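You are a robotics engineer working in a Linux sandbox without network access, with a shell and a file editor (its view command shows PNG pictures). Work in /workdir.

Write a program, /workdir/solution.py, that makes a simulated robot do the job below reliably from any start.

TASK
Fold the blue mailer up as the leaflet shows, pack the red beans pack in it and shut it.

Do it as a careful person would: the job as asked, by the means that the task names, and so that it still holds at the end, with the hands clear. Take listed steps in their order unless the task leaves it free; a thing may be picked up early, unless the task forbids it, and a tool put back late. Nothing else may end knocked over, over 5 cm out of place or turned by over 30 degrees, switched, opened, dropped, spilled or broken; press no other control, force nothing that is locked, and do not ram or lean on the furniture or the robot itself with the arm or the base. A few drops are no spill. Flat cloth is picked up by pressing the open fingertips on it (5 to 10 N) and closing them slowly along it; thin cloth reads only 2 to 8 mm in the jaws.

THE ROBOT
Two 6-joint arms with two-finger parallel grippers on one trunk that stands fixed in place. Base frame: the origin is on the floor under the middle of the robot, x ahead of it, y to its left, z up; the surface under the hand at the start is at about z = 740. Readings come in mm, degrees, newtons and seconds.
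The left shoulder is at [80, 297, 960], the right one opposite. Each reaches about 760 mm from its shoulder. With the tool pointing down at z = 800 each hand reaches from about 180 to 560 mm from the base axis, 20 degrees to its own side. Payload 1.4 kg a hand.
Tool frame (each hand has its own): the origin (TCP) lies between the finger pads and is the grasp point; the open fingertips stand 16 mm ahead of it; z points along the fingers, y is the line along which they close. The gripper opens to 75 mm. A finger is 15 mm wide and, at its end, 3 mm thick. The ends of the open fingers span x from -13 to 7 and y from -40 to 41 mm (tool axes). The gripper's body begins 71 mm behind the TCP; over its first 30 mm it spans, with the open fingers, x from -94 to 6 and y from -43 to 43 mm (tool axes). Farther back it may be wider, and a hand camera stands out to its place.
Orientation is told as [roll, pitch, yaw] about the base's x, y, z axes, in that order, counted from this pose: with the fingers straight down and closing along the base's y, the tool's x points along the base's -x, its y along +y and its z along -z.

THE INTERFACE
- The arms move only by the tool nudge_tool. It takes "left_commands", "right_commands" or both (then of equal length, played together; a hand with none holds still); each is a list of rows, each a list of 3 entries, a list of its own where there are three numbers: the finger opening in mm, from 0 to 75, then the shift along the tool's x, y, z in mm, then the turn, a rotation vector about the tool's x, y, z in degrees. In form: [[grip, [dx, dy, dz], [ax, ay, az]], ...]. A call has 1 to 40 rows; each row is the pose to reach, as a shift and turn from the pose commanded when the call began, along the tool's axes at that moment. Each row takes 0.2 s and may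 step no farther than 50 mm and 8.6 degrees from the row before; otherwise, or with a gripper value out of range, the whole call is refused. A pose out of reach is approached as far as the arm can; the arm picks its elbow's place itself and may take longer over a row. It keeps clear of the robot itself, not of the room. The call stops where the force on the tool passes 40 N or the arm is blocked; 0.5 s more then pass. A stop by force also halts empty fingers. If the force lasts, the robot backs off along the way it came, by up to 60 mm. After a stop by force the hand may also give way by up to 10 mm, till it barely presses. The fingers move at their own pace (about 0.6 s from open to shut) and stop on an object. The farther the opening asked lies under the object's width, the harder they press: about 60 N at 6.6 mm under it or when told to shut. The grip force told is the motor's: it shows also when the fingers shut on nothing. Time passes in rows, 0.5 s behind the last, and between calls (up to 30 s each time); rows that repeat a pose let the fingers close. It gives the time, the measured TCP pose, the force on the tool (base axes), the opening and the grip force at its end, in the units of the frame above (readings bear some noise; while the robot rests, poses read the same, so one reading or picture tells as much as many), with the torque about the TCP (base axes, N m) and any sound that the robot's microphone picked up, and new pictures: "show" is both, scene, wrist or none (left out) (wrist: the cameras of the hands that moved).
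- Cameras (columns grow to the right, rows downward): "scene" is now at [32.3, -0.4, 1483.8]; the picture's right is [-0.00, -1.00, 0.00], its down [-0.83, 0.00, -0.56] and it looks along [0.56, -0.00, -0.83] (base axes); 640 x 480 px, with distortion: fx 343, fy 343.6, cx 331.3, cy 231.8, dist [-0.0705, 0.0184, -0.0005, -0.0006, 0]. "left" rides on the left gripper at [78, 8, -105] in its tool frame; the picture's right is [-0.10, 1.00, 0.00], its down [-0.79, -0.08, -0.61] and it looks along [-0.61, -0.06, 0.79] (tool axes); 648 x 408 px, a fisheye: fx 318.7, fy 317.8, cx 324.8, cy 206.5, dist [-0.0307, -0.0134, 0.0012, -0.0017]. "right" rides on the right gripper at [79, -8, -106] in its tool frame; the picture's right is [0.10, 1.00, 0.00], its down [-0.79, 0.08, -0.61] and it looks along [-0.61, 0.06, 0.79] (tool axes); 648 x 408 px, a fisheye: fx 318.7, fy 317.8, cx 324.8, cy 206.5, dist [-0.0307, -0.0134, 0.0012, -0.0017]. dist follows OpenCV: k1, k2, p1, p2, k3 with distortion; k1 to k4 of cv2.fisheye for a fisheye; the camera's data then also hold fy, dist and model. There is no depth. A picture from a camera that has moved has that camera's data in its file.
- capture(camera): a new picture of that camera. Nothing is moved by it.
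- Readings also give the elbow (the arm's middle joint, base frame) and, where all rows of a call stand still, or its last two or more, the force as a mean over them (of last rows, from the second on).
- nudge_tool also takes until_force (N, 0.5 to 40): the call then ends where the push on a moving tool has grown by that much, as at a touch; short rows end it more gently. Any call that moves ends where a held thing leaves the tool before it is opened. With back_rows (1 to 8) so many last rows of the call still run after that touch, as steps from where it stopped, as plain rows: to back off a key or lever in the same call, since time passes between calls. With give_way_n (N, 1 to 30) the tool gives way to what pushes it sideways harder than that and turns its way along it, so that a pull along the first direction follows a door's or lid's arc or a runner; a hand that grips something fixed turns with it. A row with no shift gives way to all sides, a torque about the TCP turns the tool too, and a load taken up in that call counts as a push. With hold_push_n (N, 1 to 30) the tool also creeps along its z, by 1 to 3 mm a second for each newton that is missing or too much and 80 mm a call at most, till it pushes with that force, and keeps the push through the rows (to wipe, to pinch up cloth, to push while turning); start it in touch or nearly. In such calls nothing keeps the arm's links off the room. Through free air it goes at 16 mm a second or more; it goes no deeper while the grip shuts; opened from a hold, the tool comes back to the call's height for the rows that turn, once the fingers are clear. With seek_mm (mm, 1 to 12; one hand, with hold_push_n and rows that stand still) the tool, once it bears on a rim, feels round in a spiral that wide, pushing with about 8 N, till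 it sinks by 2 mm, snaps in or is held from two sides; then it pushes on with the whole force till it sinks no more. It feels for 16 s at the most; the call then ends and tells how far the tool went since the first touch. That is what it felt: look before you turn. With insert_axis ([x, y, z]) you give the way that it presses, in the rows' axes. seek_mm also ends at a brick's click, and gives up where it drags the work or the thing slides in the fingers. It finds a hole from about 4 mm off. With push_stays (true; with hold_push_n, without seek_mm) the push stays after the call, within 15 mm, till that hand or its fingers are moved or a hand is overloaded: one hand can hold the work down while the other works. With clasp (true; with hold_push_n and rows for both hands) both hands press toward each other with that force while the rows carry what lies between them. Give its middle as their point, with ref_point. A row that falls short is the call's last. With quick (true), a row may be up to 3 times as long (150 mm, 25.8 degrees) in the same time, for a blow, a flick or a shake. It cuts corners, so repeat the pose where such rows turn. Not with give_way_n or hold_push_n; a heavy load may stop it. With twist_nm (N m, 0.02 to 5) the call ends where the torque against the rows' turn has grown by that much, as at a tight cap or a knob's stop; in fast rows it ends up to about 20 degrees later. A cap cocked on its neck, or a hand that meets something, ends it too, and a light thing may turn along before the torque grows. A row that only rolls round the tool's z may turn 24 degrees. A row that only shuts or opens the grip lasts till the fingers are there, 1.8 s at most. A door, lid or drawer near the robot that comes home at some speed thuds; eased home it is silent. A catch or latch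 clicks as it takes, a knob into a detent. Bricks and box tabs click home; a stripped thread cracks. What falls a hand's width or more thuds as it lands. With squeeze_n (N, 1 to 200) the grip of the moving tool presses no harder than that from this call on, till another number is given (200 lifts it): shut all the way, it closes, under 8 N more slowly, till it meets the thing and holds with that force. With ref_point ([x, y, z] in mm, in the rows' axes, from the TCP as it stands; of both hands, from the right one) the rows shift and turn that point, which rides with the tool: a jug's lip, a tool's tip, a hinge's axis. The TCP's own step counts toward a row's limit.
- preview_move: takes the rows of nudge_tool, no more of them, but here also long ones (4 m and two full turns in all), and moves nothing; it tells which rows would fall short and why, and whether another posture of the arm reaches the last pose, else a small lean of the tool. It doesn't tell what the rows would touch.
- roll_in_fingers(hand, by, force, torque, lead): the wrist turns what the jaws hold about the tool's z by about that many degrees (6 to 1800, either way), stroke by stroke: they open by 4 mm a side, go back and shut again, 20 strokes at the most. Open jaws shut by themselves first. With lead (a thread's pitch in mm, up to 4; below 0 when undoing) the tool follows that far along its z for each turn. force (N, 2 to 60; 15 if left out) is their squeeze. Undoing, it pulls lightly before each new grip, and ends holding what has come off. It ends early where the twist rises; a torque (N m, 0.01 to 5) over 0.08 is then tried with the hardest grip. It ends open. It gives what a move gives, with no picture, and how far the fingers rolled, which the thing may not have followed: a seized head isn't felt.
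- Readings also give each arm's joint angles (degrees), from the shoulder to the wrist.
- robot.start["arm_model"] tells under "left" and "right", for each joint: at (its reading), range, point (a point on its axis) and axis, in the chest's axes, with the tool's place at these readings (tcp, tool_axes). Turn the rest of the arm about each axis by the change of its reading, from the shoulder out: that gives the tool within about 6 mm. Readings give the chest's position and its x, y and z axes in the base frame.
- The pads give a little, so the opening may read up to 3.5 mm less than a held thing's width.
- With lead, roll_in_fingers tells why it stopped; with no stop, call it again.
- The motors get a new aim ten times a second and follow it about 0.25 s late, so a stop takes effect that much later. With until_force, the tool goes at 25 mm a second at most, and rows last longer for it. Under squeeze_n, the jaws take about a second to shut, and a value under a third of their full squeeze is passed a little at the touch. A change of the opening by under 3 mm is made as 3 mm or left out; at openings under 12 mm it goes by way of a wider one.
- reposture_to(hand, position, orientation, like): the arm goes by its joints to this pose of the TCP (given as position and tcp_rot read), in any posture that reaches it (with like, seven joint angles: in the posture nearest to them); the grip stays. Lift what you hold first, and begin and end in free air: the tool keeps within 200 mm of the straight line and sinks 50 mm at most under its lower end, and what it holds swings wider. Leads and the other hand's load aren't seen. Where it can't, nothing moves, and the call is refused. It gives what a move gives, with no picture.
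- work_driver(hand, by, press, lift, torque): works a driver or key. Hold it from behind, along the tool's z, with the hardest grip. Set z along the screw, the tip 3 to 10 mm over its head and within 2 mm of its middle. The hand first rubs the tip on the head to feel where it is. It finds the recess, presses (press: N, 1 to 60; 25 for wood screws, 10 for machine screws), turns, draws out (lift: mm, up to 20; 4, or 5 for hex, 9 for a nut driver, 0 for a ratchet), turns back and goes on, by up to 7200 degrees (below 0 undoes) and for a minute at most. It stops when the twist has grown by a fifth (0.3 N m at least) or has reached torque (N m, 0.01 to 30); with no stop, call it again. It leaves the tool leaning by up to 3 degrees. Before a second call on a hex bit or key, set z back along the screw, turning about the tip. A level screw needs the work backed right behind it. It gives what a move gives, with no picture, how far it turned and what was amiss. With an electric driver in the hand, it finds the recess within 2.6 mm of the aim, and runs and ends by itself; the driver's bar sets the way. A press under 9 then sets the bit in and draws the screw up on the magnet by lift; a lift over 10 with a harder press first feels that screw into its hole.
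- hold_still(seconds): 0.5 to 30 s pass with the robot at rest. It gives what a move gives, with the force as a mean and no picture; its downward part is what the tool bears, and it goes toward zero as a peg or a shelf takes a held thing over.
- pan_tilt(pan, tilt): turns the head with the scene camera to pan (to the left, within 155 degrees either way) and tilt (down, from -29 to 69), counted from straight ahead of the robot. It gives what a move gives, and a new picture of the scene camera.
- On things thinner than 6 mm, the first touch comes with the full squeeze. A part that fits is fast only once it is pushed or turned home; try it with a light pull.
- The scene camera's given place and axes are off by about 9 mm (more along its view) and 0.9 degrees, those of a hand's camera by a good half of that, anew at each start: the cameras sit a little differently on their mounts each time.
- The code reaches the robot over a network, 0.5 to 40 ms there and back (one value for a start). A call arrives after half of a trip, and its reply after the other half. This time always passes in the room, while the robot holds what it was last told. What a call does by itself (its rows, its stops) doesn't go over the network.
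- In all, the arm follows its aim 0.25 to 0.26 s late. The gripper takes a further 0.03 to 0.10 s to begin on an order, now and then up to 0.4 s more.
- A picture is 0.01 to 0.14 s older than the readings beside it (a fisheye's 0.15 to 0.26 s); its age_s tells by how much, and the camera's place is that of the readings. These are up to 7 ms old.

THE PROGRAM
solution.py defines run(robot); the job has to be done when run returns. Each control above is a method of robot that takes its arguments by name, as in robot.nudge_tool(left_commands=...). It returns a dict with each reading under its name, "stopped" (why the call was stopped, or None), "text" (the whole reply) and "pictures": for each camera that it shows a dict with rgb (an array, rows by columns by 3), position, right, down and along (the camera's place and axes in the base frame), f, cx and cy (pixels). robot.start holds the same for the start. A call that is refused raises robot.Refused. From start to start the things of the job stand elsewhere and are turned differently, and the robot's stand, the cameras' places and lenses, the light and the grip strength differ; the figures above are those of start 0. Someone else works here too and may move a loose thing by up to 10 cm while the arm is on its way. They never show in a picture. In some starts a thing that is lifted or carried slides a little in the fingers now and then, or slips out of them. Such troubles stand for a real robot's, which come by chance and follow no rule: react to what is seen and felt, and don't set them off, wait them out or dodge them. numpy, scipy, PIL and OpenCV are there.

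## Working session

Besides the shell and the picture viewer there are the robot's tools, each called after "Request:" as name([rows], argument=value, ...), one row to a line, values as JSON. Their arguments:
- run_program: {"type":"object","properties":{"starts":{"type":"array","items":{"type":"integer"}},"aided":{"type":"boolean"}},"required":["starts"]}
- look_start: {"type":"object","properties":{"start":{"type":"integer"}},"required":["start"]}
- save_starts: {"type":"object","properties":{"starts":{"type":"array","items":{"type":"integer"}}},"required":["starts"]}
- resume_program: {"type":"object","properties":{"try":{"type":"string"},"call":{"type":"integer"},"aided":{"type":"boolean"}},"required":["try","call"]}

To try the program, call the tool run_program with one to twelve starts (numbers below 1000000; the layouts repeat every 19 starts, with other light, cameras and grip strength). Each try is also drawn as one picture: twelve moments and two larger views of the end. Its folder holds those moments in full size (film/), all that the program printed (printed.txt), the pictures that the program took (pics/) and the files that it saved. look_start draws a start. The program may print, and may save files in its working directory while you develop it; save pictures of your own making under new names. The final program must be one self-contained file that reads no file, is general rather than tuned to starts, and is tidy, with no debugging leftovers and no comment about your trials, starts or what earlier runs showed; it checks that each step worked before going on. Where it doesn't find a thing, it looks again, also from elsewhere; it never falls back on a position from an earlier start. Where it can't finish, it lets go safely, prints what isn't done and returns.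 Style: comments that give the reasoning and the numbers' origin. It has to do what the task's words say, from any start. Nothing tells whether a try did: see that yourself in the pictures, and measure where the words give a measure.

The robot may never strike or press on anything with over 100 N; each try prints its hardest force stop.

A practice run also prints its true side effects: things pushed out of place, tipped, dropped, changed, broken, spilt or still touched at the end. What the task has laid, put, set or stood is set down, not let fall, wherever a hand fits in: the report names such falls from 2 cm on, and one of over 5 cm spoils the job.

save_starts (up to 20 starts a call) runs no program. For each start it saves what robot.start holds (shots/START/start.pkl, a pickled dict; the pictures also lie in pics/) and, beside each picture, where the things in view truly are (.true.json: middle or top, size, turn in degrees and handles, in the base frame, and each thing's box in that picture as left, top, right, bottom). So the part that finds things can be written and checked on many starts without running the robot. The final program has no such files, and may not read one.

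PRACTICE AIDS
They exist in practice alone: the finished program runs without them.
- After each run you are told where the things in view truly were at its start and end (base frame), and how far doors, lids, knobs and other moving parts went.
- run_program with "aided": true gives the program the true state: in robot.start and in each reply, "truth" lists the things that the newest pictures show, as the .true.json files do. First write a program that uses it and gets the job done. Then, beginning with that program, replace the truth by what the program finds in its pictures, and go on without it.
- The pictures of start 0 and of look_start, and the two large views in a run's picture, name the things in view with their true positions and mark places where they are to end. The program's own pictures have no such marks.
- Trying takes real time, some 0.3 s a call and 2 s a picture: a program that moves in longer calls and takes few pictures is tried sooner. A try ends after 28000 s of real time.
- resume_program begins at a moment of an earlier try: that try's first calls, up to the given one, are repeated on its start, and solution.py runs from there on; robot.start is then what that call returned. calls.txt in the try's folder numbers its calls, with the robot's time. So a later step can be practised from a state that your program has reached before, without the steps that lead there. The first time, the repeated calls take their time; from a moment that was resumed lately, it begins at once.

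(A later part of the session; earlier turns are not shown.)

```bash
cd /workdir/dev && wc -l src/*.py && cat src/p7_sides.py src/p9_steps.py
```

```text
  219 src/p1_geometry.py
  336 src/p2_vision.py
  103 src/p2b_fit.py
   46 src/p3_pack.py
  176 src/p4_arms.py
  293 src/p5_job.py
  204 src/p6_walls.py
  176 src/p7_sides.py
  155 src/p8_lid.py
  170 src/p9_steps.py
 1878 total
# --------------------------------------------------------------------------------------------- the ears and the sides

def by_ear(side, angle, reach, out, z):
    """A point beside an ear of an upright wall, and the direction that folds it in."""
    c, s = cs(angle)
    normal = np.array([side * c, s, 0])
    return np.array([side * WALL_X, EAR_Y, z]) + reach * np.array([-side * s, c, 0]) + out * normal, -normal


def path_at(table, angle):
    """The row of a table (first column: an angle) for an angle, interpolated."""
    return [lerp(angle, np.array(table)[:, 0], column) for column in np.array(table).T[1:]]


# How a fingertip takes an ear round. It climbs while the ear swings to the middle and comes down again beyond it,
# which keeps the wall upright; else the ear's lower edge would jam on the flap.
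#             angle reach out   z  turn    lean   force
EAR_PATH = {
    BACK: [(-20, 36, 7, 18, 5, 0, 53, 0), (0, 36, 7, 19, 5, -2, 51, 1.3), (20, 36, 7, 20, -3, -9, 46, 2.6),
           (40, 37, 7, 23, -10, -25, 42, 1.9), (55, 38, 7, 26, -8, -38, 39, 1.4), (65, 40, 7, 28, 10, -46, 34, 1.2),
           (75, 41, 7, 30, 45, -45, 30, 1), (85, 40, 7, 31, 80, -34, 35, 1), (95, 38, 6, 32, 90, -26, 36, .9),
           (125, 34, 5, 24, 90, -24, 34, .8), (160, 34, 3, 14, 90, -25, 30, .8)],
    FRONT: [(-20, 41, 4, 14, 90, -18, 16, 0), (0, 41, 4, 14, 90, -18, 16, 0), (15, 42, 6, 16, 90, -18, 22, 2.2),
            (30, 42, 9, 23, 90, -15, 31, 1.5), (45, 41, 9, 29, 90, -12, 37, 1), (60, 39, 9, 34, 90, -8, 40, 1),
            (90, 35, 8, 38, 90, -3, 40, .8), (120, 33, 10, 28, 90, 0, 36, .8), (140, 32, 9, 21, 90, 3, 36, .8),
            (162, 30, 7, 14, 90, 5, 36, .8)]}


def ear_pusher(job, hand, side, angle, effort=1., highest=99):
    reach, out, z, turn, *lean, newtons = path_at(EAR_PATH[side], angle)
    p, inward = by_ear(side, angle, reach, out, min(z, highest))
    return job.at(hand, p, turn, lean, force=effort * newtons * inward)


def hold_floor(job, hand, newtons):
    """Press on the floor between the walls. So turned, the hand clears them, the lid and the other hand's work."""
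    way = job.at(hand, (-16, 50, 5), 90, (-7, 24))
    job.press_down(hand, [job.at(hand, (-10, 115, 120), 85, (-15, 32)), job.at(hand, (-9, 56, 60), 90, (-14, 32)),
                          *(raised(way, z) for z in (16, 7, 3, 0))], newtons)


def fold_back_ear(job, hand):
    job.move({hand: [job.at(hand, (20, 190, 110), 10, (-5, 35)), job.at(hand, (78, 180, 70), 5, (0, 53)),
                     job.at(hand, (78, 150, 35), 5, (0, 53))]
              + [ear_pusher(job, hand, BACK, a) for a in (-20, 0, 10, 20, 40, 55, 65, 75, 85, 95, 110, 125, 140, 160)]})
    job.arms.wait(3)
    job.move({hand: [ear_pusher(job, hand, BACK, a, effort, 16) for a, effort in ((140, .6), (125, .3), (110, 0), (95, 0))]
              + [job.at(hand, (18, 130, 25), 90, (-18, 36)), job.at(hand, (-15, 150, 70), 90, (-10, 28))]})


def fold_front_ear(job, hand):
    job.move({hand: [raised(ear_pusher(job, hand, FRONT, -20), 54)]
              + [ear_pusher(job, hand, FRONT, a) for a in (-20, 0, 8, 15, 22, 30, 45, 60, 75, 90, 105, 120, 140, 152, 162)]})
    job.arms.wait(4)
    job.move({hand: [ear_pusher(job, hand, FRONT, a, effort, 16) for a, effort in ((140, .6), (120, .3), (100, 0), (80, 0))]
              + [job.at(hand, (-20, 140, 90), 90, (-5, 30))]})


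def right_back_wall(job, hand):
    """Folding an ear drags its wall open a little; a touch brings it back upright."""
    def way(angle, newtons):
        return job.at(hand, by_wall(BACK, angle, 115, 78, 7), 0, (6, 45), force=wall_force(BACK, angle, newtons))

    job.move({hand: [job.at(hand, (60, 215, 130), 0, (0, 40)), job.at(hand, (125, 170, 110), 0, (2, 45)),
                     way(62, 0), way(72, 0), way(82, .6), way(92, 1.2)]}, rest=2)
    job.move({hand: [way(85, .5), way(75, 0), way(62, 0), job.at(hand, (120, 175, 110), 0, (2, 45)),
                     job.at(hand, (20, 200, 120), 20, (0, 35))]})


def right_front_wall(job, hand):
    def way(angle, newtons):
        return job.at(hand, by_wall(FRONT, angle, 50, 80, 5), 90, (-8, 30), force=wall_force(FRONT, angle, newtons))

    above = job.at(hand, (-75, 120, 100), 90, (-8, 28))
    job.move({hand: [above, way(62, 0), way(78, 0), way(85, 1), way(93, 2)]}, rest=2)
    job.move({hand: [way(85, .5), way(75, 0), way(62, 0), above, job.at(hand, (-40, 200, 110), 30, (-8, 25))]})


def roll_flap(job, hand, start):
    """Roll the curled end of a flap right over onto the rest, so that it keeps a hook of about 100 degrees.
    While the end rises the finger overhangs it and presses it toward its crease, or the flap's root would yield."""
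    def way(angle, effort=1.):
        lean, z = lerp(angle, (15, 45, 75, 105, 135), (28, 14, 2, 2, 24)), MID + angle / 60
        if angle < 106:
            p = on_flap(-20, 170, angle, 61.5, z) - lerp(angle, (10, 20, 45, 105), (11, 15, 14, 21)) * slant(lean - 18)
        else:
            p = on_flap(-20, 167, angle, lerp(angle, (105, 150), (41, 44)), z) - flap_force(angle, 0, 3.5)
        force = flap_force(angle, lerp(angle, (10, 20, 45, 75, 105, 130), (0, 3, 3, 2, 1, 0)),
                           lerp(angle, (10, 25, 75, 120, 165, 178), (0, 2.5, 2.8, 2, 1.5, 6)))
        return job.at(hand, p, 0, (lerp(angle, (25, 90), (-5, -17)), lean), force=effort * force)

    beside = (T(p=job.own(hand, (0, 12, 0))) @ way(start - 2)[0], 0, NO_FORCE)
    job.move({hand: [raised(beside, 60 if start > 30 else 20)]}, rest=2)
    job.move({hand: [beside] + [way(a) for a in (12, 20, 27, 36, 46, 56, 66, 76, 90, 105) if a >= start]})
    job.move({hand: [way(a) for a in (120, 135, 150, 165, 178)]}, rest=12)
    job.move({hand: [way(165, .8), way(145, .5), way(125, .2), way(110, 0), job.at(hand, (-15, 175, 55), 0, (-12, 15)),
                     job.at(hand, (-10, 195, 80), 0, (-5, 20)), job.at(hand, (-10, 210, 110), 0, (-5, 25))]})


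def stand_flap(job, hand, length=70.5):
    """Stand the hooked flap up: lift its nose by friction, get a pad under it and push it upright."""
    def nose(angle, force, out=0, z=0):
        opening = max(lerp(angle, (2, 28), (40, 66)), lerp(z, (7, 45), (40, 68)))  # the hook stays between the fingers
        return job.at(hand, on_flap(-34, OUTER_Y, angle, length + out, z + .5), -8,
                      (lerp(angle, (5, 30), (-9, -17)), lerp(angle, (5, 35), (16, 26))), opening, 1, force)

    def lift(angle):
        return flap_force(angle, 6, lerp(angle, (0, 18, 35), (0, 3.3, 2)))

    def under(angle, out=0):
        lean = lerp(angle, (45, 88), (45, 25))
        if angle < 45:
            p = on_flap(-16, OUTER_Y, angle, length + out) - 12 * slant(lean)
        else:
            p = on_flap(-16, OUTER_Y, angle, lerp(angle, (45, 88), (58, 53)), MID) - flap_force(angle, 0, MID)
        force = flap_force(angle, lerp(angle, (10, 20, 45), (0, .7, 0)), lerp(angle, (10, 20), (0, 1.3)))
        return job.at(hand, NO_FORCE, 0, (-19, 0), lerp(angle, (10, 25), (70, 73)), 1, force, T(rx(-lean), p))

    start = np.clip(job.fold[hand + ' outer'] - 8, 11, 40)
    if job.fold[hand + ' outer'] < 15:
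        job.move({hand: [nose(0, NO_FORCE, 22, z) for z in (100, 80, 45)] + [nose(0, NO_FORCE, 12, 20)]})
        job.move({hand: [nose(0, NO_FORCE, 9, 7), nose(0, (0, 0, -1), 7, .9)]
                  + [nose(0, force, 0, .9) for force in ((0, -1, -3), (0, -6, -4), (0, -6, -1))]
                  + [nose(a, lift(a)) for a in (2, 5, 10, 15, 20, 27, 34)]}, step=9, rest=2)
        job.move({hand: [nose(25, lift(25) / 2), nose(16, NO_FORCE, 3), nose(12, NO_FORCE, 12)]})
    else:  # it stands off the table already
        job.move({hand: [raised(forceless(under(start, 14)), 70)]})
    job.move({hand: [forceless(under(start, 12)), under(start)]
              + [under(a) for a in (18, 26, 35, 45, 55, 66, 77, 88) if a > start]})


def astride_side(job, hand, inner, outer, force, x=20, lean=-41):
    """The jaws over a side wall, with the tips of the inner and the outer finger at these (y, z)."""
    (y, z), (dy, dz) = np.add(inner, outer) / 2, np.subtract(outer, inner)
    return job.at(hand, NO_FORCE, 0, (lean, 0), np.hypot(dy, dz), 0, force,
                  T(rx(np.degrees(np.arctan2(dz, dy))), (x, y, z)))


def lock_flap(job, hand):
    """Close the jaws round the hooked flap, which takes its end down inside the ears, and press its ridge with the
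    palm till both tabs click into the floor's slots. The hand leans far back, so that the palm reaches the ridge."""
    def way(z, opening, newtons, out=0):
        return job.at(hand, (20, EAR_Y + out, z), 0, (-41, 0), opening, 0, (.2 * newtons, 0, -newtons))

    arms = job.arms
    closing = [astride_side(job, hand, *row) for row in (
        ((54, 80), (100, 55), (0, -1, 0), -16, -19), ((54, 82), (100, 54), (1, -1, 0), -4, -33),
        ((54, 82), (100, 54), (1, -1, 0)), ((56, 62), (100, 46), (0, -.5, -.5)), ((60, 50), (100, 39), (0, 0, -1)),
        ((66, 38), (100, 32), (0, 0, -1.5)), ((72, 27), (100, 25), (0, -.5, -1.5)))]
    job.move({hand: closing[:3]}, rest=1)
    job.move({hand: closing[3:]}, step=7, rest=1)
    job.move({hand: [way(22, 18, 1, -4)]}, rest=1)
    job.withdraw(OTHER[hand])  # the closing jaws centre the wall between them, so the mailer has to be free to follow
    arms.arm[hand].contact = PALM
    # The tabs meet the slots when the wall is as thick as its three layers and their play.
    for opening in (10.1, 10.3, 9.7, 10.3, 9.4, 10.1):
        job.move({hand: [way(21, 18, 1)]}, rest=1)
        arms.jaws(hand, opening)
        for newtons in range(4, 33, 4):
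            if arms.clicks < 2 and arms.opening(hand) > 3 * CARD + .1:  # jaws that overshoot clamp the layers together
                job.move({hand: [way(13, opening, newtons)]}, rest=2)
        if arms.clicks >= 2:
            break
        job.move({hand: [way(21, opening, 1)]})
    arms.arm[hand].contact = TIP
    if arms.clicks >= 2:
        job.move({hand: [way(12, opening, 1), way(17, opening, -1)]})  # else the opening fingers drag the ridge
        arms.jaws(hand, 26)
        job.move({hand: [way(30, 30, 0), job.at(hand, (5, 95, 80), 0, (-35, 0), 30),
                         job.at(hand, (-20, 160, 120), 10, (-25, 10), 30)]})
    else:  # the wall springs open in the jaws; they have to give it room, or they would lift the mailer by it
        arms.jaws(hand, 30)
        job.move({hand: [forceless(w) for w in closing[::-1]]}, step=7, rest=1)
        job.move({hand: [job.at(hand, (-16, 115, 70), 0, (-19, 35), 75), job.at(hand, (-20, 160, 120), 10, (-20, 25), 75)]})


# ----------------------------------------------------------------------------------------- the steps and their checks

def look(job, expected=None, hands=HANDS):
    """Take hands off the mailer and find its place and creases anew. expected gives the angles that a step should have
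    left. Where the pictures fit no such state, look from elsewhere and take no crease for granted."""
    folds = [{**job.fold, 'floor': 0, **expected}, job.fold] if expected else [job.fold]
    loose, view = list(expected or ()), 0
    job.withdraw(*hands, rest=2, show='both')
    for _ in range(5):
        shots = sorted(job.arms.shots(), key=lambda shot: shot.camera in HANDS)
        views = [(shot, job.calibration.camera(shot)) for shot in shots]
        frame, fold = fit_mailer(views, job.frame, folds, loose)
        if doubt(views, frame, fold) < .3:
            moved, job.frame, job.fold, folds = gap(job.frame, frame), frame, fold, [fold]
            if (moved < (40, 15)).all():  # else the hands weren't where they see it best
                return job.arms.resync() if hands == HANDS else None
        else:
            loose, view = CREASES, (view + 1) % len(HOMES)
        job.move({hand: job.home(hand, view) for hand in hands}, rest=2, show='both')
    raise Trouble("the mailer isn't seen in any state that it may be in")


def let_go(job):
    """After a mishap: free any card that the jaws hold and draw the hands back, last the one that holds it down."""
    for hand in sorted(HANDS, key=lambda hand: len(job.way_back[hand])):
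        job.arms.arm[hand].contact, width = TIP, job.arms.opening(hand)
        if 1 < width < 45:
            with suppress(Trouble):
                job.arms.jaws(hand, 26 if width < 6 else 60)  # a hooked flap springs wide
        way_back, job.way_back[hand] = job.way_back[hand], []
        try:
            job.move({hand: way_back or job.lift_off(hand)})
        except Trouble:  # that way is barred; ahead and upward there is room
            pose, opening, _ = job.arms.way(hand)
            job.move({hand: [(T(p=(20, 0, 90)) @ pose, opening, NO_FORCE)]})


def attempt(job, action, expected=None):
    try:
        action()
    except Trouble as trouble:
        print('Mishap:', trouble)
        let_go(job)
    look(job, expected)


# Where the mailer has to stand for the hands to reach: a place, and how far off it may be in x, y and yaw.
FLAT_ZONE, BOX_ZONE, LID_ZONE = (FLAT_PLACE, (11, 20, 7)), (BOX_PLACE, (8, 15, 5)), (lying(372, 55, 0), (22, 25, 10))


def centre(job, place, slack):
    for _ in range(5):
        if (abs(place_of(inv(place) @ job.frame)) < slack).all():
            return
        attempt(job, partial(shift if job.fold['front'] > 45 else slide, job, place))
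    raise Trouble("the mailer can't be drawn to where the hands reach it")


def achieve(job, aim, zone, action, expected, short, check=lambda: True):
    """Repeat a step till the pictures show its creases at most short of their expected angles, and the check holds."""
    for tries_left in (3, 2, 1, 0, -1):
        if all(job.fold[name] > angle - short for name, angle in expected.items()) and check():
            return
        if tries_left < 0:
            raise Trouble(f'it failed to {aim}')
        centre(job, *zone)
        attempt(job, action, expected)


def raise_walls(job):
    if job.fold['front'] < 45:
        tilt_floor(job)
        fold_front(job)
        behind_lid(job, 22)  # the lid outweighs the floor, so it needs a prop before the front wall is let go
        release_front(job)
        look(job, {'front': 65, 'back': 22, 'left inner': 40}, ['left'])
        hold_flap(job)
    else:
        hold_flap(job)
        look(job, {'floor': 0, 'back': job.fold['back'] + job.fold['floor']}, ['right'])
        if job.fold['back'] < 80:
            behind_lid(job, job.fold['back'])
    if job.fold['back'] < 80:
        overbend_back(job)
    if job.fold['front'] < 80:
        overbend_front(job)


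def right_walls(job, hand, least):
    if job.fold['back'] < least:
        right_back_wall(job, hand)
    if job.fold['front'] < least:
        right_front_wall(job, hand)


def fold_ears(job, hand):
    hold_floor(job, OTHER[hand], 18)
    right_walls(job, hand, 76)
    if job.fold[hand + ' back ear'] < 75:
        fold_back_ear(job, hand)
    if job.fold[hand + ' front ear'] < 75:
        fold_front_ear(job, hand)


def hook_flap(job, hand):
    hold_floor(job, OTHER[hand], 18)
    roll_flap(job, hand, max(job.fold[hand + ' inner'] - 6, 12))
    right_walls(job, hand, 86)


def square_walls(job, hand):
    hold_floor(job, OTHER[hand], 18)
    right_walls(job, hand, 86)


def close_side(job, hand):
    hold_floor(job, OTHER[hand], 25)
    if job.fold[hand + ' top'] < 45:
        job.arms.clicks = 0
        right_walls(job, hand, 81)
        stand_flap(job, hand)
    else:  # it is in, but its tabs aren't
        job.move({hand: [astride_side(job, hand, (54, 150), (100, 125), NO_FORCE, -16, -19)]})
    lock_flap(job, hand)


# The steps, in the leaflet's order. The expected angles are those that the creases spring back to.

def fold_up(job):
    prepare(job)
    look(job)
    for hand in ('right', 'left'):
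        achieve(job, f'curl the {hand} flap', FLAT_ZONE, partial(curl, job, hand), {hand + ' inner': 11}, 5)
    achieve(job, 'raise the front and back walls', FLAT_ZONE, partial(raise_walls, job),
            {'floor': 0, 'front': 87, 'back': 87}, 9)
    for hand in HANDS:
        achieve(job, f'fold the {hand} ears in', BOX_ZONE, partial(fold_ears, job, hand),
                {hand + ' back ear': 89, hand + ' front ear': 89}, 16)
    for hand in HANDS:
        achieve(job, f'bend the {hand} flap to a hook', BOX_ZONE, partial(hook_flap, job, hand),
                {hand + ' inner': 98}, 11)
        achieve(job, 'set the walls upright', BOX_ZONE, partial(square_walls, job, hand), {'front': 87, 'back': 87}, 5)
        achieve(job, f'lock the {hand} side', BOX_ZONE, partial(close_side, job, hand),
                {hand + ' outer': 90, hand + ' top': 79, hand + ' inner': 100}, 6, lambda: job.arms.clicks >= 2)


def pack_beans(job):
    achieve(job, 'bend the lid back', LID_ZONE, partial(open_lid, job), {'lid': -12}, 30, lambda: lid_angle(job) < -4)
    achieve(job, 'put the pack in', LID_ZONE, partial(load_pack, job), {}, 0, partial(pack_inside, job))


def shut(job):
    for hand in HANDS:
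        achieve(job, f'fold the {hand} wing', LID_ZONE, partial(fold_wing, job, hand), {'lid': -4, hand + ' wing': 92}, 14)
    achieve(job, 'fold the tuck flap', LID_ZONE, partial(fold_tuck, job), {'lid': 0, 'tuck': 52}, 14)
    achieve(job, 'shut the lid', LID_ZONE, partial(shut_lid, job), {'lid': 91, 'tuck': 88}, 30, lambda: job.fold['lid'] > 80)


def run(robot):
    job = Job(robot)
    parts = [(fold_up, 'folding the mailer up'), (pack_beans, 'packing the beans'), (shut, 'shutting the mailer')]
    try:
        while parts:
            parts[0][0](job)
            parts.pop(0)
        print('The mailer is folded, packed and shut.')
    except Trouble as trouble:
        print(f'Stopped because {trouble}. Not done:', ', '.join(name for _, name in parts))
        with suppress(Trouble):
            let_go(job)
```

```bash
cd /workdir/dev && cat src/p4_arms.py src/p5_job.py
```

```text
# ---------------------------------------------------------------------------------------------------------------- arms
# The joints are soft: a hand pushes with a force if it is commanded as far beyond its place as that force bends them.
# So a waypoint is a pose of the fingertips' middle, an opening and the force that the hand is to push with there.

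STIFFNESS = np.array([80., 80, 80, 10, 10, 10])  # N m a radian, from how far the joints give under a known push
FRICTION = np.array([.22, .7, .6, .42, .42, .38])  # degrees that each joint stays behind its command, as read
NO_FORCE = np.zeros(3)


class Arm:
    def __init__(self, hand, reading, calibration):
        self.hand, self.calibration = hand, calibration
        self.command = tool_pose(reading, hand)  # what the robot counts its rows from
        self.command_known = True
        self.direction = np.zeros(6)  # the way each joint last moved, which tells how its friction holds it
        self.contact = TIP  # the point of the tool where forces act
        self.way = (self.tips(reading), min(reading[hand + '_opening'], 75.), NO_FORCE)

    def tips(self, reading):
        """Where the fingertips truly are."""
        return self.calibration.tool(self.hand, ik(self.hand, tool_pose(reading, self.hand))) @ T(p=TIP)

    def joints(self, tips):
        return ik(self.hand, T(p=-self.calibration.shoulders[self.hand]) @ tips @ T(p=-TIP))

    def bent(self, way):
        """The joint commands that make a waypoint's pose and force, but for friction."""
        q = self.joints(way[0])
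        bend = np.degrees(torques(self.hand, q, self.contact, way[2]) / STIFFNESS)
        return q - self.calibration.joints[self.hand] + bend

    def margins(self, way):
        """Degrees left to each joint's limits, as commanded and as it comes to stand."""
        q = np.array([self.bent(way), self.joints(way[0])])
        return np.minimum(q - LOWEST, HIGHEST - q).min(0)

    def room(self, way):
        return self.margins(way).min()

    def within_reach(self, way):
        """A waypoint, turned about the fingertips by as little as keeps the joints off their limits."""
        def turned(v):
            return way[0] @ exp6(np.r_[0, 0, 0, v]), *way[1:]

        if self.room(way) >= 2:
            return way
        turn = least_squares(lambda v: np.r_[v / 10, np.minimum(self.margins(turned(v)) - 2, 0)], np.zeros(3)).x
        if np.linalg.norm(turn) > 15 or self.room(turned(turn)) < 1:
            raise Trouble(f"the {self.hand} hand can't reach")
        return turned(turn)

    def step_to(self, way):
        """The tool pose to command for the next waypoint."""
        self.direction = np.clip(self.direction + (self.joints(way[0]) - self.joints(self.way[0])) / .15, -1, 1)
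        self.way = way
        return fk(self.hand, self.bent(way) + FRICTION * self.direction)


def blend(a, b, share):
    return between(a[0], b[0], share), a[1] + (b[1] - a[1]) * share, a[2] + (b[2] - a[2]) * share


def raised(way, height):
    return T(p=(0, 0, height)) @ way[0], way[1], way[2]


def forceless(way):
    return way[0], way[1], NO_FORCE


def opened(way, opening):
    return way[0], opening, way[2]


class Arms:
    """Both arms, moved by waypoints."""

    ROW = np.array([49., 8.4])  # the longest step of a row

    def __init__(self, robot, calibration):
        self.robot, self.reading, self.clicks = robot, robot.start, 0
        self.arm = {hand: Arm(hand, self.reading, calibration) for hand in HANDS}

    def call(self, name, **arguments):
        try:
            reply = getattr(self.robot, name)(**arguments)
        except self.robot.Refused as refusal:
            raise Trouble(f'{name} was refused: {refusal}')
        self.reading = {**self.reading, 'stopped': None, 'pictures': {}, **reply}
        self.clicks += str(reply.get('heard')).count('click')
        return self.reading

    def shots(self):
        """The pictures that came with the last reply."""
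        return [Shot(camera, picture, self.reading) for camera, picture in self.reading['pictures'].items()]

    def capture(self, camera):
        return Shot(camera, self.call('capture', camera=camera)['pictures'][camera], self.reading)

    def wait(self, seconds):
        self.call('hold_still', seconds=seconds)

    def way(self, hand):
        return self.arm[hand].way

    def tips(self, hand):
        return self.arm[hand].tips(self.reading)

    def lag(self, hand):
        """From the fingertips to their waypoint."""
        return (self.way(hand)[0] - self.tips(hand))[:3, 3]

    def opening(self, hand):
        return self.reading[hand + '_opening']

    def jaws(self, hand, opening, squeeze=200):
        """Open or shut a hand where it is, and wait for the fingers. Gives the opening that they come to."""
        self.move({hand: [opened(self.way(hand), opening)]}, rest=2 if squeeze == 200 else 5, squeeze_n=squeeze)
        return self.opening(hand)

    def resync(self):
        """After a stop the robot counts from a pose that it doesn't tell. Name one anew, in free air."""
        for hand, arm in self.arm.items():
            if not arm.command_known:
                turn = Rotation.from_matrix(arm.command[:3, :3] @ DOWN).as_euler('xyz', degrees=True)
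                self.call('reposture_to', hand=hand, position=arm.command[:3, 3].tolist(), orientation=turn.tolist())
                arm.command_known = True

    def move(self, ways, step=35., rest=0, **options):
        """Take the hands through their lists of waypoints, in step, and stay for rest rows at the last ones."""
        longest = max(map(len, ways.values()))
        ways = {hand: [self.way(hand)] + w + w[-1:] * (longest - len(w)) for hand, w in ways.items()}
        path = []
        for i in range(longest):
            # At most step mm, 7 degrees and 4 N a row, so that the soft joints keep up.
            count = int(max(max(*gap(w[i][0], w[i + 1][0]) / (step, 7), np.linalg.norm(w[i + 1][2] - w[i][2]) / 4)
                            for w in ways.values())) + 1
            path += [{hand: self.arm[hand].within_reach(blend(w[i], w[i + 1], k / count)) for hand, w in ways.items()}
                     for k in range(1, count + 1)]
        rows = [{hand: (self.arm[hand].step_to(way), way[1]) for hand, way in point.items()} for point in path]
        self.play(rows + rows[-1:] * rest, options)

    def play(self, rows, options):
        """Send rows, each a tool pose and an opening by hand, in as few calls as will do."""
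        for _ in range(20):
            short, last = [], {hand: self.arm[hand].command for hand in rows[0]}
            for row in rows:
                count = int(max((gap(last[hand], row[hand][0]) / self.ROW).max() for hand in row)) + 1
                short += [{hand: (between(last[hand], pose, k / count), opening)
                           for hand, (pose, opening) in row.items()} for k in range(1, count + 1)]
                last = {hand: pose for hand, (pose, _) in row.items()}
            sent, rows = short[:40], short[40:]
            arguments = {k: v for k, v in options.items() if k != 'show' or not rows}
            for hand in last:
                steps = [log6(inv(self.arm[hand].command) @ row[hand][0]) for row in sent]
                arguments[hand + '_commands'] = [[min(float(row[hand][1]), 75.), v[:3].tolist(), v[3:].tolist()]
                                                 for row, v in zip(sent, steps)]
            reply = self.call('nudge_tool', **arguments)
            for hand in last:
                self.arm[hand].command = sent[-1][hand][0]
            why = reply['stopped'] or ('a row fell short' if 'short by' in reply['text'] else None)
            if why:
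                held = {hand: (arm.command, arm.way[1]) for hand, arm in self.arm.items()}
                for hand, arm in self.arm.items():
                    arm.command, arm.command_known = tool_pose(reply, hand), False
                if 'left the tool' not in why:
                    for hand, arm in self.arm.items():  # jaws that grip stay shut
                        arm.way = (arm.tips(reply), self.opening(hand) * (reply[hand + '_finger_force'] < 3), NO_FORCE)
                    raise Trouble(why)
                # Card that gives way between the jaws counts as lost. Go on; the steps check their grips themselves.
                rows = [{**held, **row} for row in short[max(int(re.search(r'row (\d+)', why)[1]) - 1, 0):]]
            if not rows:
                return
        raise Trouble('the move is stopped again and again')


# ------------------------------------------------------------------------------------------------------------- the job

MIRROR = np.diag([1., -1, 1, 1])
# Where the work is done: between the beam in front of the robot and the limit of its wrists, to about 10 mm.
FLAT_PLACE, BOX_PLACE = lying(332, 54, 0), lying(379, 55, 0)


def posture(p, turn=0, lean=(0, 0)):
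    """A left hand's fingertips at p. At turn 0 the jaws close along y and the camera is toward the robot; at 90 they
    close along x and the camera is outward. lean tips the hand's top toward +x and +y."""
    return T(Rotation.from_rotvec((-lean[1], lean[0], 0), degrees=True).as_matrix() @ rz(-turn) @ DOWN, p)


def waypoint(frame, hand, p, turn=0, lean=(0, 0), opening=0, pad=0, force=NO_FORCE, on=EYE):
    """A waypoint from a hand's own coordinates in a frame. With pad 1 or -1, p is the tip of the finger that is
    outward or inward at turn 0. on places the posture within the frame."""
    M = on @ posture(p, turn, lean) @ T(p=(0, -pad * opening / 2, 0))
    return (frame @ (M if hand == 'left' else MIRROR @ M @ MIRROR), opening,
            frame[:3, :3] @ (np.array(force, float) * (1, SIDE[hand], 1)))


def pressing(way, newtons, above):
    """Come down on a waypoint from above and press there."""
    return [raised(way, z) for z in (above, 15, 6)] + [(way[0], way[1], np.array([0, 0, -f])) for f in (2, newtons)]


# Beside the mailer and clear of it, with the hand's camera on it; then two other points of view, farther out.
HOMES = [((-25, 190, 155), 75, (-12, 10), 75), ((-45, 225, 195), 55, (-18, 18), 75), ((5, 240, 185), 95, (-10, 22), 75)]


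class Job:
    """The robot, and what is known of the mailer: its frame and the angles of its creases."""

    def __init__(self, robot):
        self.calibration = Calibration()
        self.arms = Arms(robot, self.calibration)
        self.move = self.arms.move
        self.frame, self.fold = EYE, dict.fromkeys(CREASES, 0.)
        self.way_back = {hand: [] for hand in HANDS}  # how a hand that holds the mailer down came there

    def at(self, hand, *posture_, **details):
        return waypoint(self.frame, hand, *posture_, **details)

    def own(self, hand, force):
        return self.at(hand, NO_FORCE, force=force)[2]

    def hold(self, hand, *posture_, newtons, above):
        return pressing(self.at(hand, *posture_), newtons, above)

    def press_down(self, hand, ways, newtons):
        """Take a hand along waypoints and press at the last one."""
        self.move({hand: ways[:-1] + [(*ways[-1][:2], np.array([0, 0, -f])) for f in (2, newtons)]})
        self.way_back[hand] = ways[::-1]

    def withdraw(self, *hands, **options):
        """Take hands off the mailer and to their places beside it."""
        ways = {hand: self.way_back[hand] or self.lift_off(hand, 100 * self.arms.way(hand)[2].any()) for hand in hands}
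        self.move({hand: ways[hand] + self.home(hand) for hand in hands}, **options)
        self.way_back.update({hand: [] for hand in hands})

    def lift_off(self, hand, distance=100):
        """Stop pushing and draw back along the fingers, through the room that they take up already."""
        pose, opening, _ = self.arms.way(hand)
        ways = [(pose @ T(p=(0, 0, -share * distance)), opening, NO_FORCE) for share in (1, .7, .4, 0)]
        return [ways[-1], next((way for way in ways if self.arms.arm[hand].room(way) > 3), ways[-1])]

    def home(self, hand, view=0):
        x, y, _ = place_of(self.frame)
        return [waypoint(lying(np.clip(x, 320, 400), np.clip(y, 0, 110), 0), hand, *HOMES[view])]

    def aside(self, hand):
        """High up, and out of the head camera's way."""
        return [waypoint(lying(0, 0, 0), hand, (270, 420, 210), 0, (0, 0), 75)]


# ------------------------------------------------------------------------------- getting to know the arms and the blank

# Postures like those of the work, from which a hand's camera sees the blank. The first ones keep well above the table,
# since the hands may then be some centimetres off.
FIRST_VIEWS = [((-50, 170, 140), 45, (-15, 15), 75), ((-40, 130, 120), 0, (10, 15), 75),
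               ((10, 220, 120), 0, (5, 38), 75), ((40, 170, 120), 90, (0, 10), 75)]
CLOSE_VIEWS = [((-40, 150, 50), -15, (0, 25), 75), ((-10, 220, 50), 10, (-15, 5), 50),
               ((-20, 130, 70), 90, (-15, 30), 25), ((70, 130, 90), 110, (5, 0), 25)]


def scan(job):
    """Find the flat blank with the head camera, the hands out of its way."""
    calibration = job.calibration
    job.move({hand: job.aside(hand) for hand in HANDS})
    for pan, tilt in ((8, 62), (35, 55), (-20, 55), (8, 40)):
        job.arms.call('pan_tilt', pan=pan, tilt=tilt)
        shot, = job.arms.shots()
        rough = find_blank(shot, calibration.camera(shot))
        if rough is not None:
            calibration.places.append(place_of(rough))
            if calibration.add(shot):
                job.frame = calibration.blank()
                return
            calibration.places.pop()
    raise Trouble("the flat mailer isn't to be seen")


def survey(job, views):
    """Look at the blank from several postures of both hands, which tells how the arms and cameras truly stand."""
    calibration = job.calibration
    for _ in range(3):
        earlier = len(calibration.sightings)
        x, y, _ = place_of(job.frame)
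        for view in views:
            # A blank that lies far out is seen from as near as the hands come with ease.
            centres = {hand: lying(np.clip(x, 310, 360), s * np.clip(s * y, -140, 90), 0) for hand, s in SIDE.items()}
            job.move({hand: [waypoint(centres[hand], hand, *view)] for hand in HANDS}, rest=2, show='wrist')
            for shot in job.arms.shots():
                calibration.add(shot)
        before, later = calibration.blank(), len(calibration.sightings)
        job.move({hand: job.lift_off(hand, 40) for hand in HANDS})
        scan(job)
        if (gap(before, job.frame) < (3, 1)).all() and later - earlier >= len(views):
            return
        del calibration.sightings[earlier:later]  # the blank was moved meanwhile
        calibration.solve()
        job.frame = calibration.blank()
    raise Trouble("the hands' cameras don't find the mailer")


# Where a hand may press, and how it leans: one of these is in its reach all the way and clear of the robot's beam.
SLIDE_SPOTS = [(20, 130, 0, 10), (20, 130, -10, 20), (20, 200, -10, 20), (20, 200, -15, 35), (20, 200, -20, 45),
               (85, 125, 0, 10), (85, 125, -10, 25), (85, 125, -15, 40), (175, 120, -10, 25), (175, 120, -20, 40)]


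def slide(job, target):
    """Press two fingertips on the flat blank and draw it toward a place."""
    move = place_of(target) - place_of(job.frame)
    move[2] = np.clip((move[2] + 180) % 360 - 180, -40, 40)
    end = lying(*(place_of(job.frame) + move))
    ways = {}
    for hand in HANDS:
        options = []
        for x, y, *lean in SLIDE_SPOTS:
            start, goal = (app(frame, (x, SIDE[hand] * y, CARD)) for frame in (job.frame, end))
            first = waypoint(T(p=start), hand, NO_FORCE, 45, lean)
            # The fingers hold the card (friction 0.65) better than the table does (0.35, which the pull has to make up for).
            pull = 9 * (.45 * (goal - start) / max(np.linalg.norm(goal - start), 8) - (0, 0, 1))
            option = [(first[0], 0, pull), (T(p=goal - start) @ first[0], 0, pull)]
            least = min(map(job.arms.arm[hand].room, option + [raised(forceless(first), 80)]))
            options.append((min(least, 12, (start[0] - 270) / 2), option))
        ways[hand] = max(options, key=lambda o: o[0])[1]
    job.move({hand: [raised(forceless(w[0]), 80)] for hand, w in ways.items()})
    job.move({hand: pressing(forceless(w[0]), 9, 30) for hand, w in ways.items()})
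    job.move(ways, step=14, rest=1)
    for _ in range(2):
        lags = {hand: job.arms.lag(hand) - job.arms.way(hand)[0][:3, 3] + ways[hand][1][0][:3, 3] for hand in HANDS}
        if max(np.linalg.norm(lag[:2]) for lag in lags.values()) > 4:
            job.move({hand: [(T(p=lag * (1, 1, 0)) @ job.arms.way(hand)[0], 0, ways[hand][1][2])]
                      for hand, lag in lags.items()}, rest=1)
    job.move({hand: [(job.arms.way(hand)[0], 0, w[1][2] * k) for k in (.6, .3, 0)] + job.lift_off(hand, 80)[1:]
              for hand, w in ways.items()})


def bring_blank(job):
    for _ in range(6):
        if (abs(place_of(inv(FLAT_PLACE) @ job.frame)) < (8, 14, 4)).all():
            return
        slide(job, FLAT_PLACE)
        scan(job)
    raise Trouble("the flat mailer doesn't slide to where both hands reach it")


# ------------------------------------------------------------------------------------------------------------ the pack

GRIP_HEIGHT = 16.  # of the fingertips over the pack's bottom: high enough for the fingers to clear the mailer's walls
PACK_WEIGHT = np.array([0, 0, 2.5])  # 8 oz, by its label


def see_pack(job):
    """Find the pack on the table: with the head camera, else from above with the right hand's."""
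    job.move({hand: job.aside(hand) for hand in HANDS})
    for spot in (None, (300, 150), (380, 280), (260, 330), (300, 0)):
        if spot:
            job.move({'right': [waypoint(lying(0, 0, 0), 'right', (*spot, 230), 0, (0, 10), 75)]}, rest=2)
        shot = job.arms.capture('right' if spot else 'scene')
        found = find_pack(shot, job.calibration.camera(shot))
        if found:
            return found
    raise Trouble("the pack isn't to be seen")


def choose_grip(job, pack, goals, upright):
    """How the right hand takes the pack so that it can also set it down at one of the goals: the pose of the
    fingertips in the pack's frame, and that goal. upright is the weight given to keeping the hand so."""
    arm, options = job.arms.arm['right'], []
    for turn in (0, 180):
        for along in range(-40, 41, 8):
            for across in (0, -6, 6):  # the pads bear a little slant
                grip = posture((np.sign(along) * max(abs(along) - 16, 0) / 2, 0, GRIP_HEIGHT), turn, (along, across))
                for goal in goals:
                    least = min(arm.room((T(p=(0, 0, z)) @ frame @ grip, 0, NO_FORCE))
                                for frame, z in ((pack, 0), (pack, 70), (goal, 0), (goal, 80)))
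                    options.append((min(least, 10) - abs(along) * (.08 + upright) - abs(across) / 2, grip, goal))
    return max(options, key=lambda o: o[0])[1:]


def take_pack(job, pack, size, goals, upright):
    """Grip the pack across its width, after a look from close above. Gives the grip, the goal and the pack's pose."""
    for _ in range(4):
        grip, goal = choose_grip(job, pack, goals, upright)
        way = (pack @ grip, 75, NO_FORCE)
        job.move({'right': [raised(way, 70)]}, rest=2, show='wrist')
        shot, = job.arms.shots()
        before, (pack, size) = pack, find_pack(shot, job.calibration.camera(shot)) or see_pack(job)
        if (pack[:3, 0] @ before[:3, 0]) < 0:
            pack = pack @ T(rz(180))
        if (gap(before, pack) < (10, 6)).all() and np.linalg.norm(job.arms.tips('right')[:2, 3] - way[0][:2, 3]) < 15:
            break
    way = (pack @ grip, 75, NO_FORCE)
    job.move({'right': [raised(way, 40), way]}, rest=1)
    if abs(job.arms.jaws('right', 0, 12) - size[1] + 1) > 4:  # a light carton: a few times its weight, no more
        job.arms.jaws('right', 75)
        job.move({'right': [raised(way, 70)]})
        raise Trouble('the fingers missed the pack')
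    return grip, goal, pack


def park_pack(job):
    """Set the pack down behind the right flap's place: clear of the blank and the hands, and easy to take again."""
    goals = [lying(510, -220, turn) for turn in (0, 180)]
    for _ in range(4):
        pack, size = see_pack(job)
        if any((gap(pack, goal) < (25, 15)).all() for goal in goals):
            return
        try:
            grip, goal, pack = take_pack(job, pack, size, goals, 0)
        except Trouble:
            continue
        # Carried just off the table, so that it can't fall if it slips.
        carried = [(T(p=(0, 0, 9)) @ frame @ grip, 0, PACK_WEIGHT) for frame in (pack, goal)]
        down = (goal @ grip, 0, NO_FORCE)
        job.move({'right': carried + [down]}, step=25, rest=1)
        job.arms.jaws('right', 75)
        job.move({'right': [raised(opened(down, 75), 80)]})
        job.arms.resync()
    raise Trouble("the pack can't be put out of the way")


def load_pack(job):
    """Carry the pack over the side wall and set it down on the mailer's floor."""
    goals = [job.frame @ T(rz(turn), (-3, 0, CARD)) for turn in (90, -90)]
    grip, goal, pack = take_pack(job, *see_pack(job), goals, .25)
    width = job.arms.opening('right')

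    def over(frame, height, x=0, y=0):
        return T(p=job.frame[:3, :3] @ (x, y, height)) @ frame @ grip, 0, PACK_WEIGHT

    # Just off the table till it is beside the mailer, well in front of the lid's wing, and turned only there.
    unturned = T(pack[:3, :3], goal[:3, 3])
    path = [(pack @ grip, 0, NO_FORCE), over(pack, 10), over(unturned, 8, 10, -262), over(unturned, 8, -35, -218),
            over(goal, 8, -30, -205), over(goal, 84, -20, -195), over(goal, 84, -15, -110), over(goal, 82, -5),
            over(goal, 32), over(goal, 4), (goal @ grip, 0, -PACK_WEIGHT / 2)]
    try:
        for leg, step in ((path[1:5], 30), (path[5:8], 35), (path[8:], 20)):
            job.move({'right': leg}, step=step, rest=1)
            if abs(job.arms.opening('right') - width) > 4:
                raise Trouble('the pack slipped out of the fingers')
        if job.arms.lag('right')[2] < -8:
            raise Trouble('the pack rests on a wall')
    except Trouble:  # take it back to the table, by the way that it came
        here = np.argmin([gap(way[0], job.arms.tips('right'))[0] for way in path])
        job.move({'right': path[here::-1]}, step=25, rest=1)
        job.arms.jaws('right', 75)
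        raise
    job.arms.jaws('right', width + 8)
    job.move({'right': [(over(goal, z, x)[0], width + 8, NO_FORCE) for z, x in ((42, 0), (82, -7))]})


def pack_inside(job):
    """Whether the head camera shows the pack's red and white top between the mailer's walls."""
    shot, cell = job.arms.capture('scene'), 2.
    xs, ys = np.arange(-WALL_X, WALL_X, cell), np.arange(-WING_Y, WING_Y, cell)
    warm = (shot.blueness < .07) & (shot.red > 60)
    seen = shot.from_above(warm, inv(job.frame) @ job.calibration.camera(shot), CARD + PACK[2], xs, ys)
    top = np.array([(-1, -1), (-1, 1), (1, 1), (1, -1)]) * PACK[:2] / 2
    return match_shape(seen, [top], range(75, 106, 5), cell)[1] > .55


def prepare(job):
    """Get to know the arms, and bring the blank to where both hands reach all of it."""
    scan(job)
    survey(job, FIRST_VIEWS)
    park_pack(job)
    bring_blank(job)
    survey(job, CLOSE_VIEWS)
```

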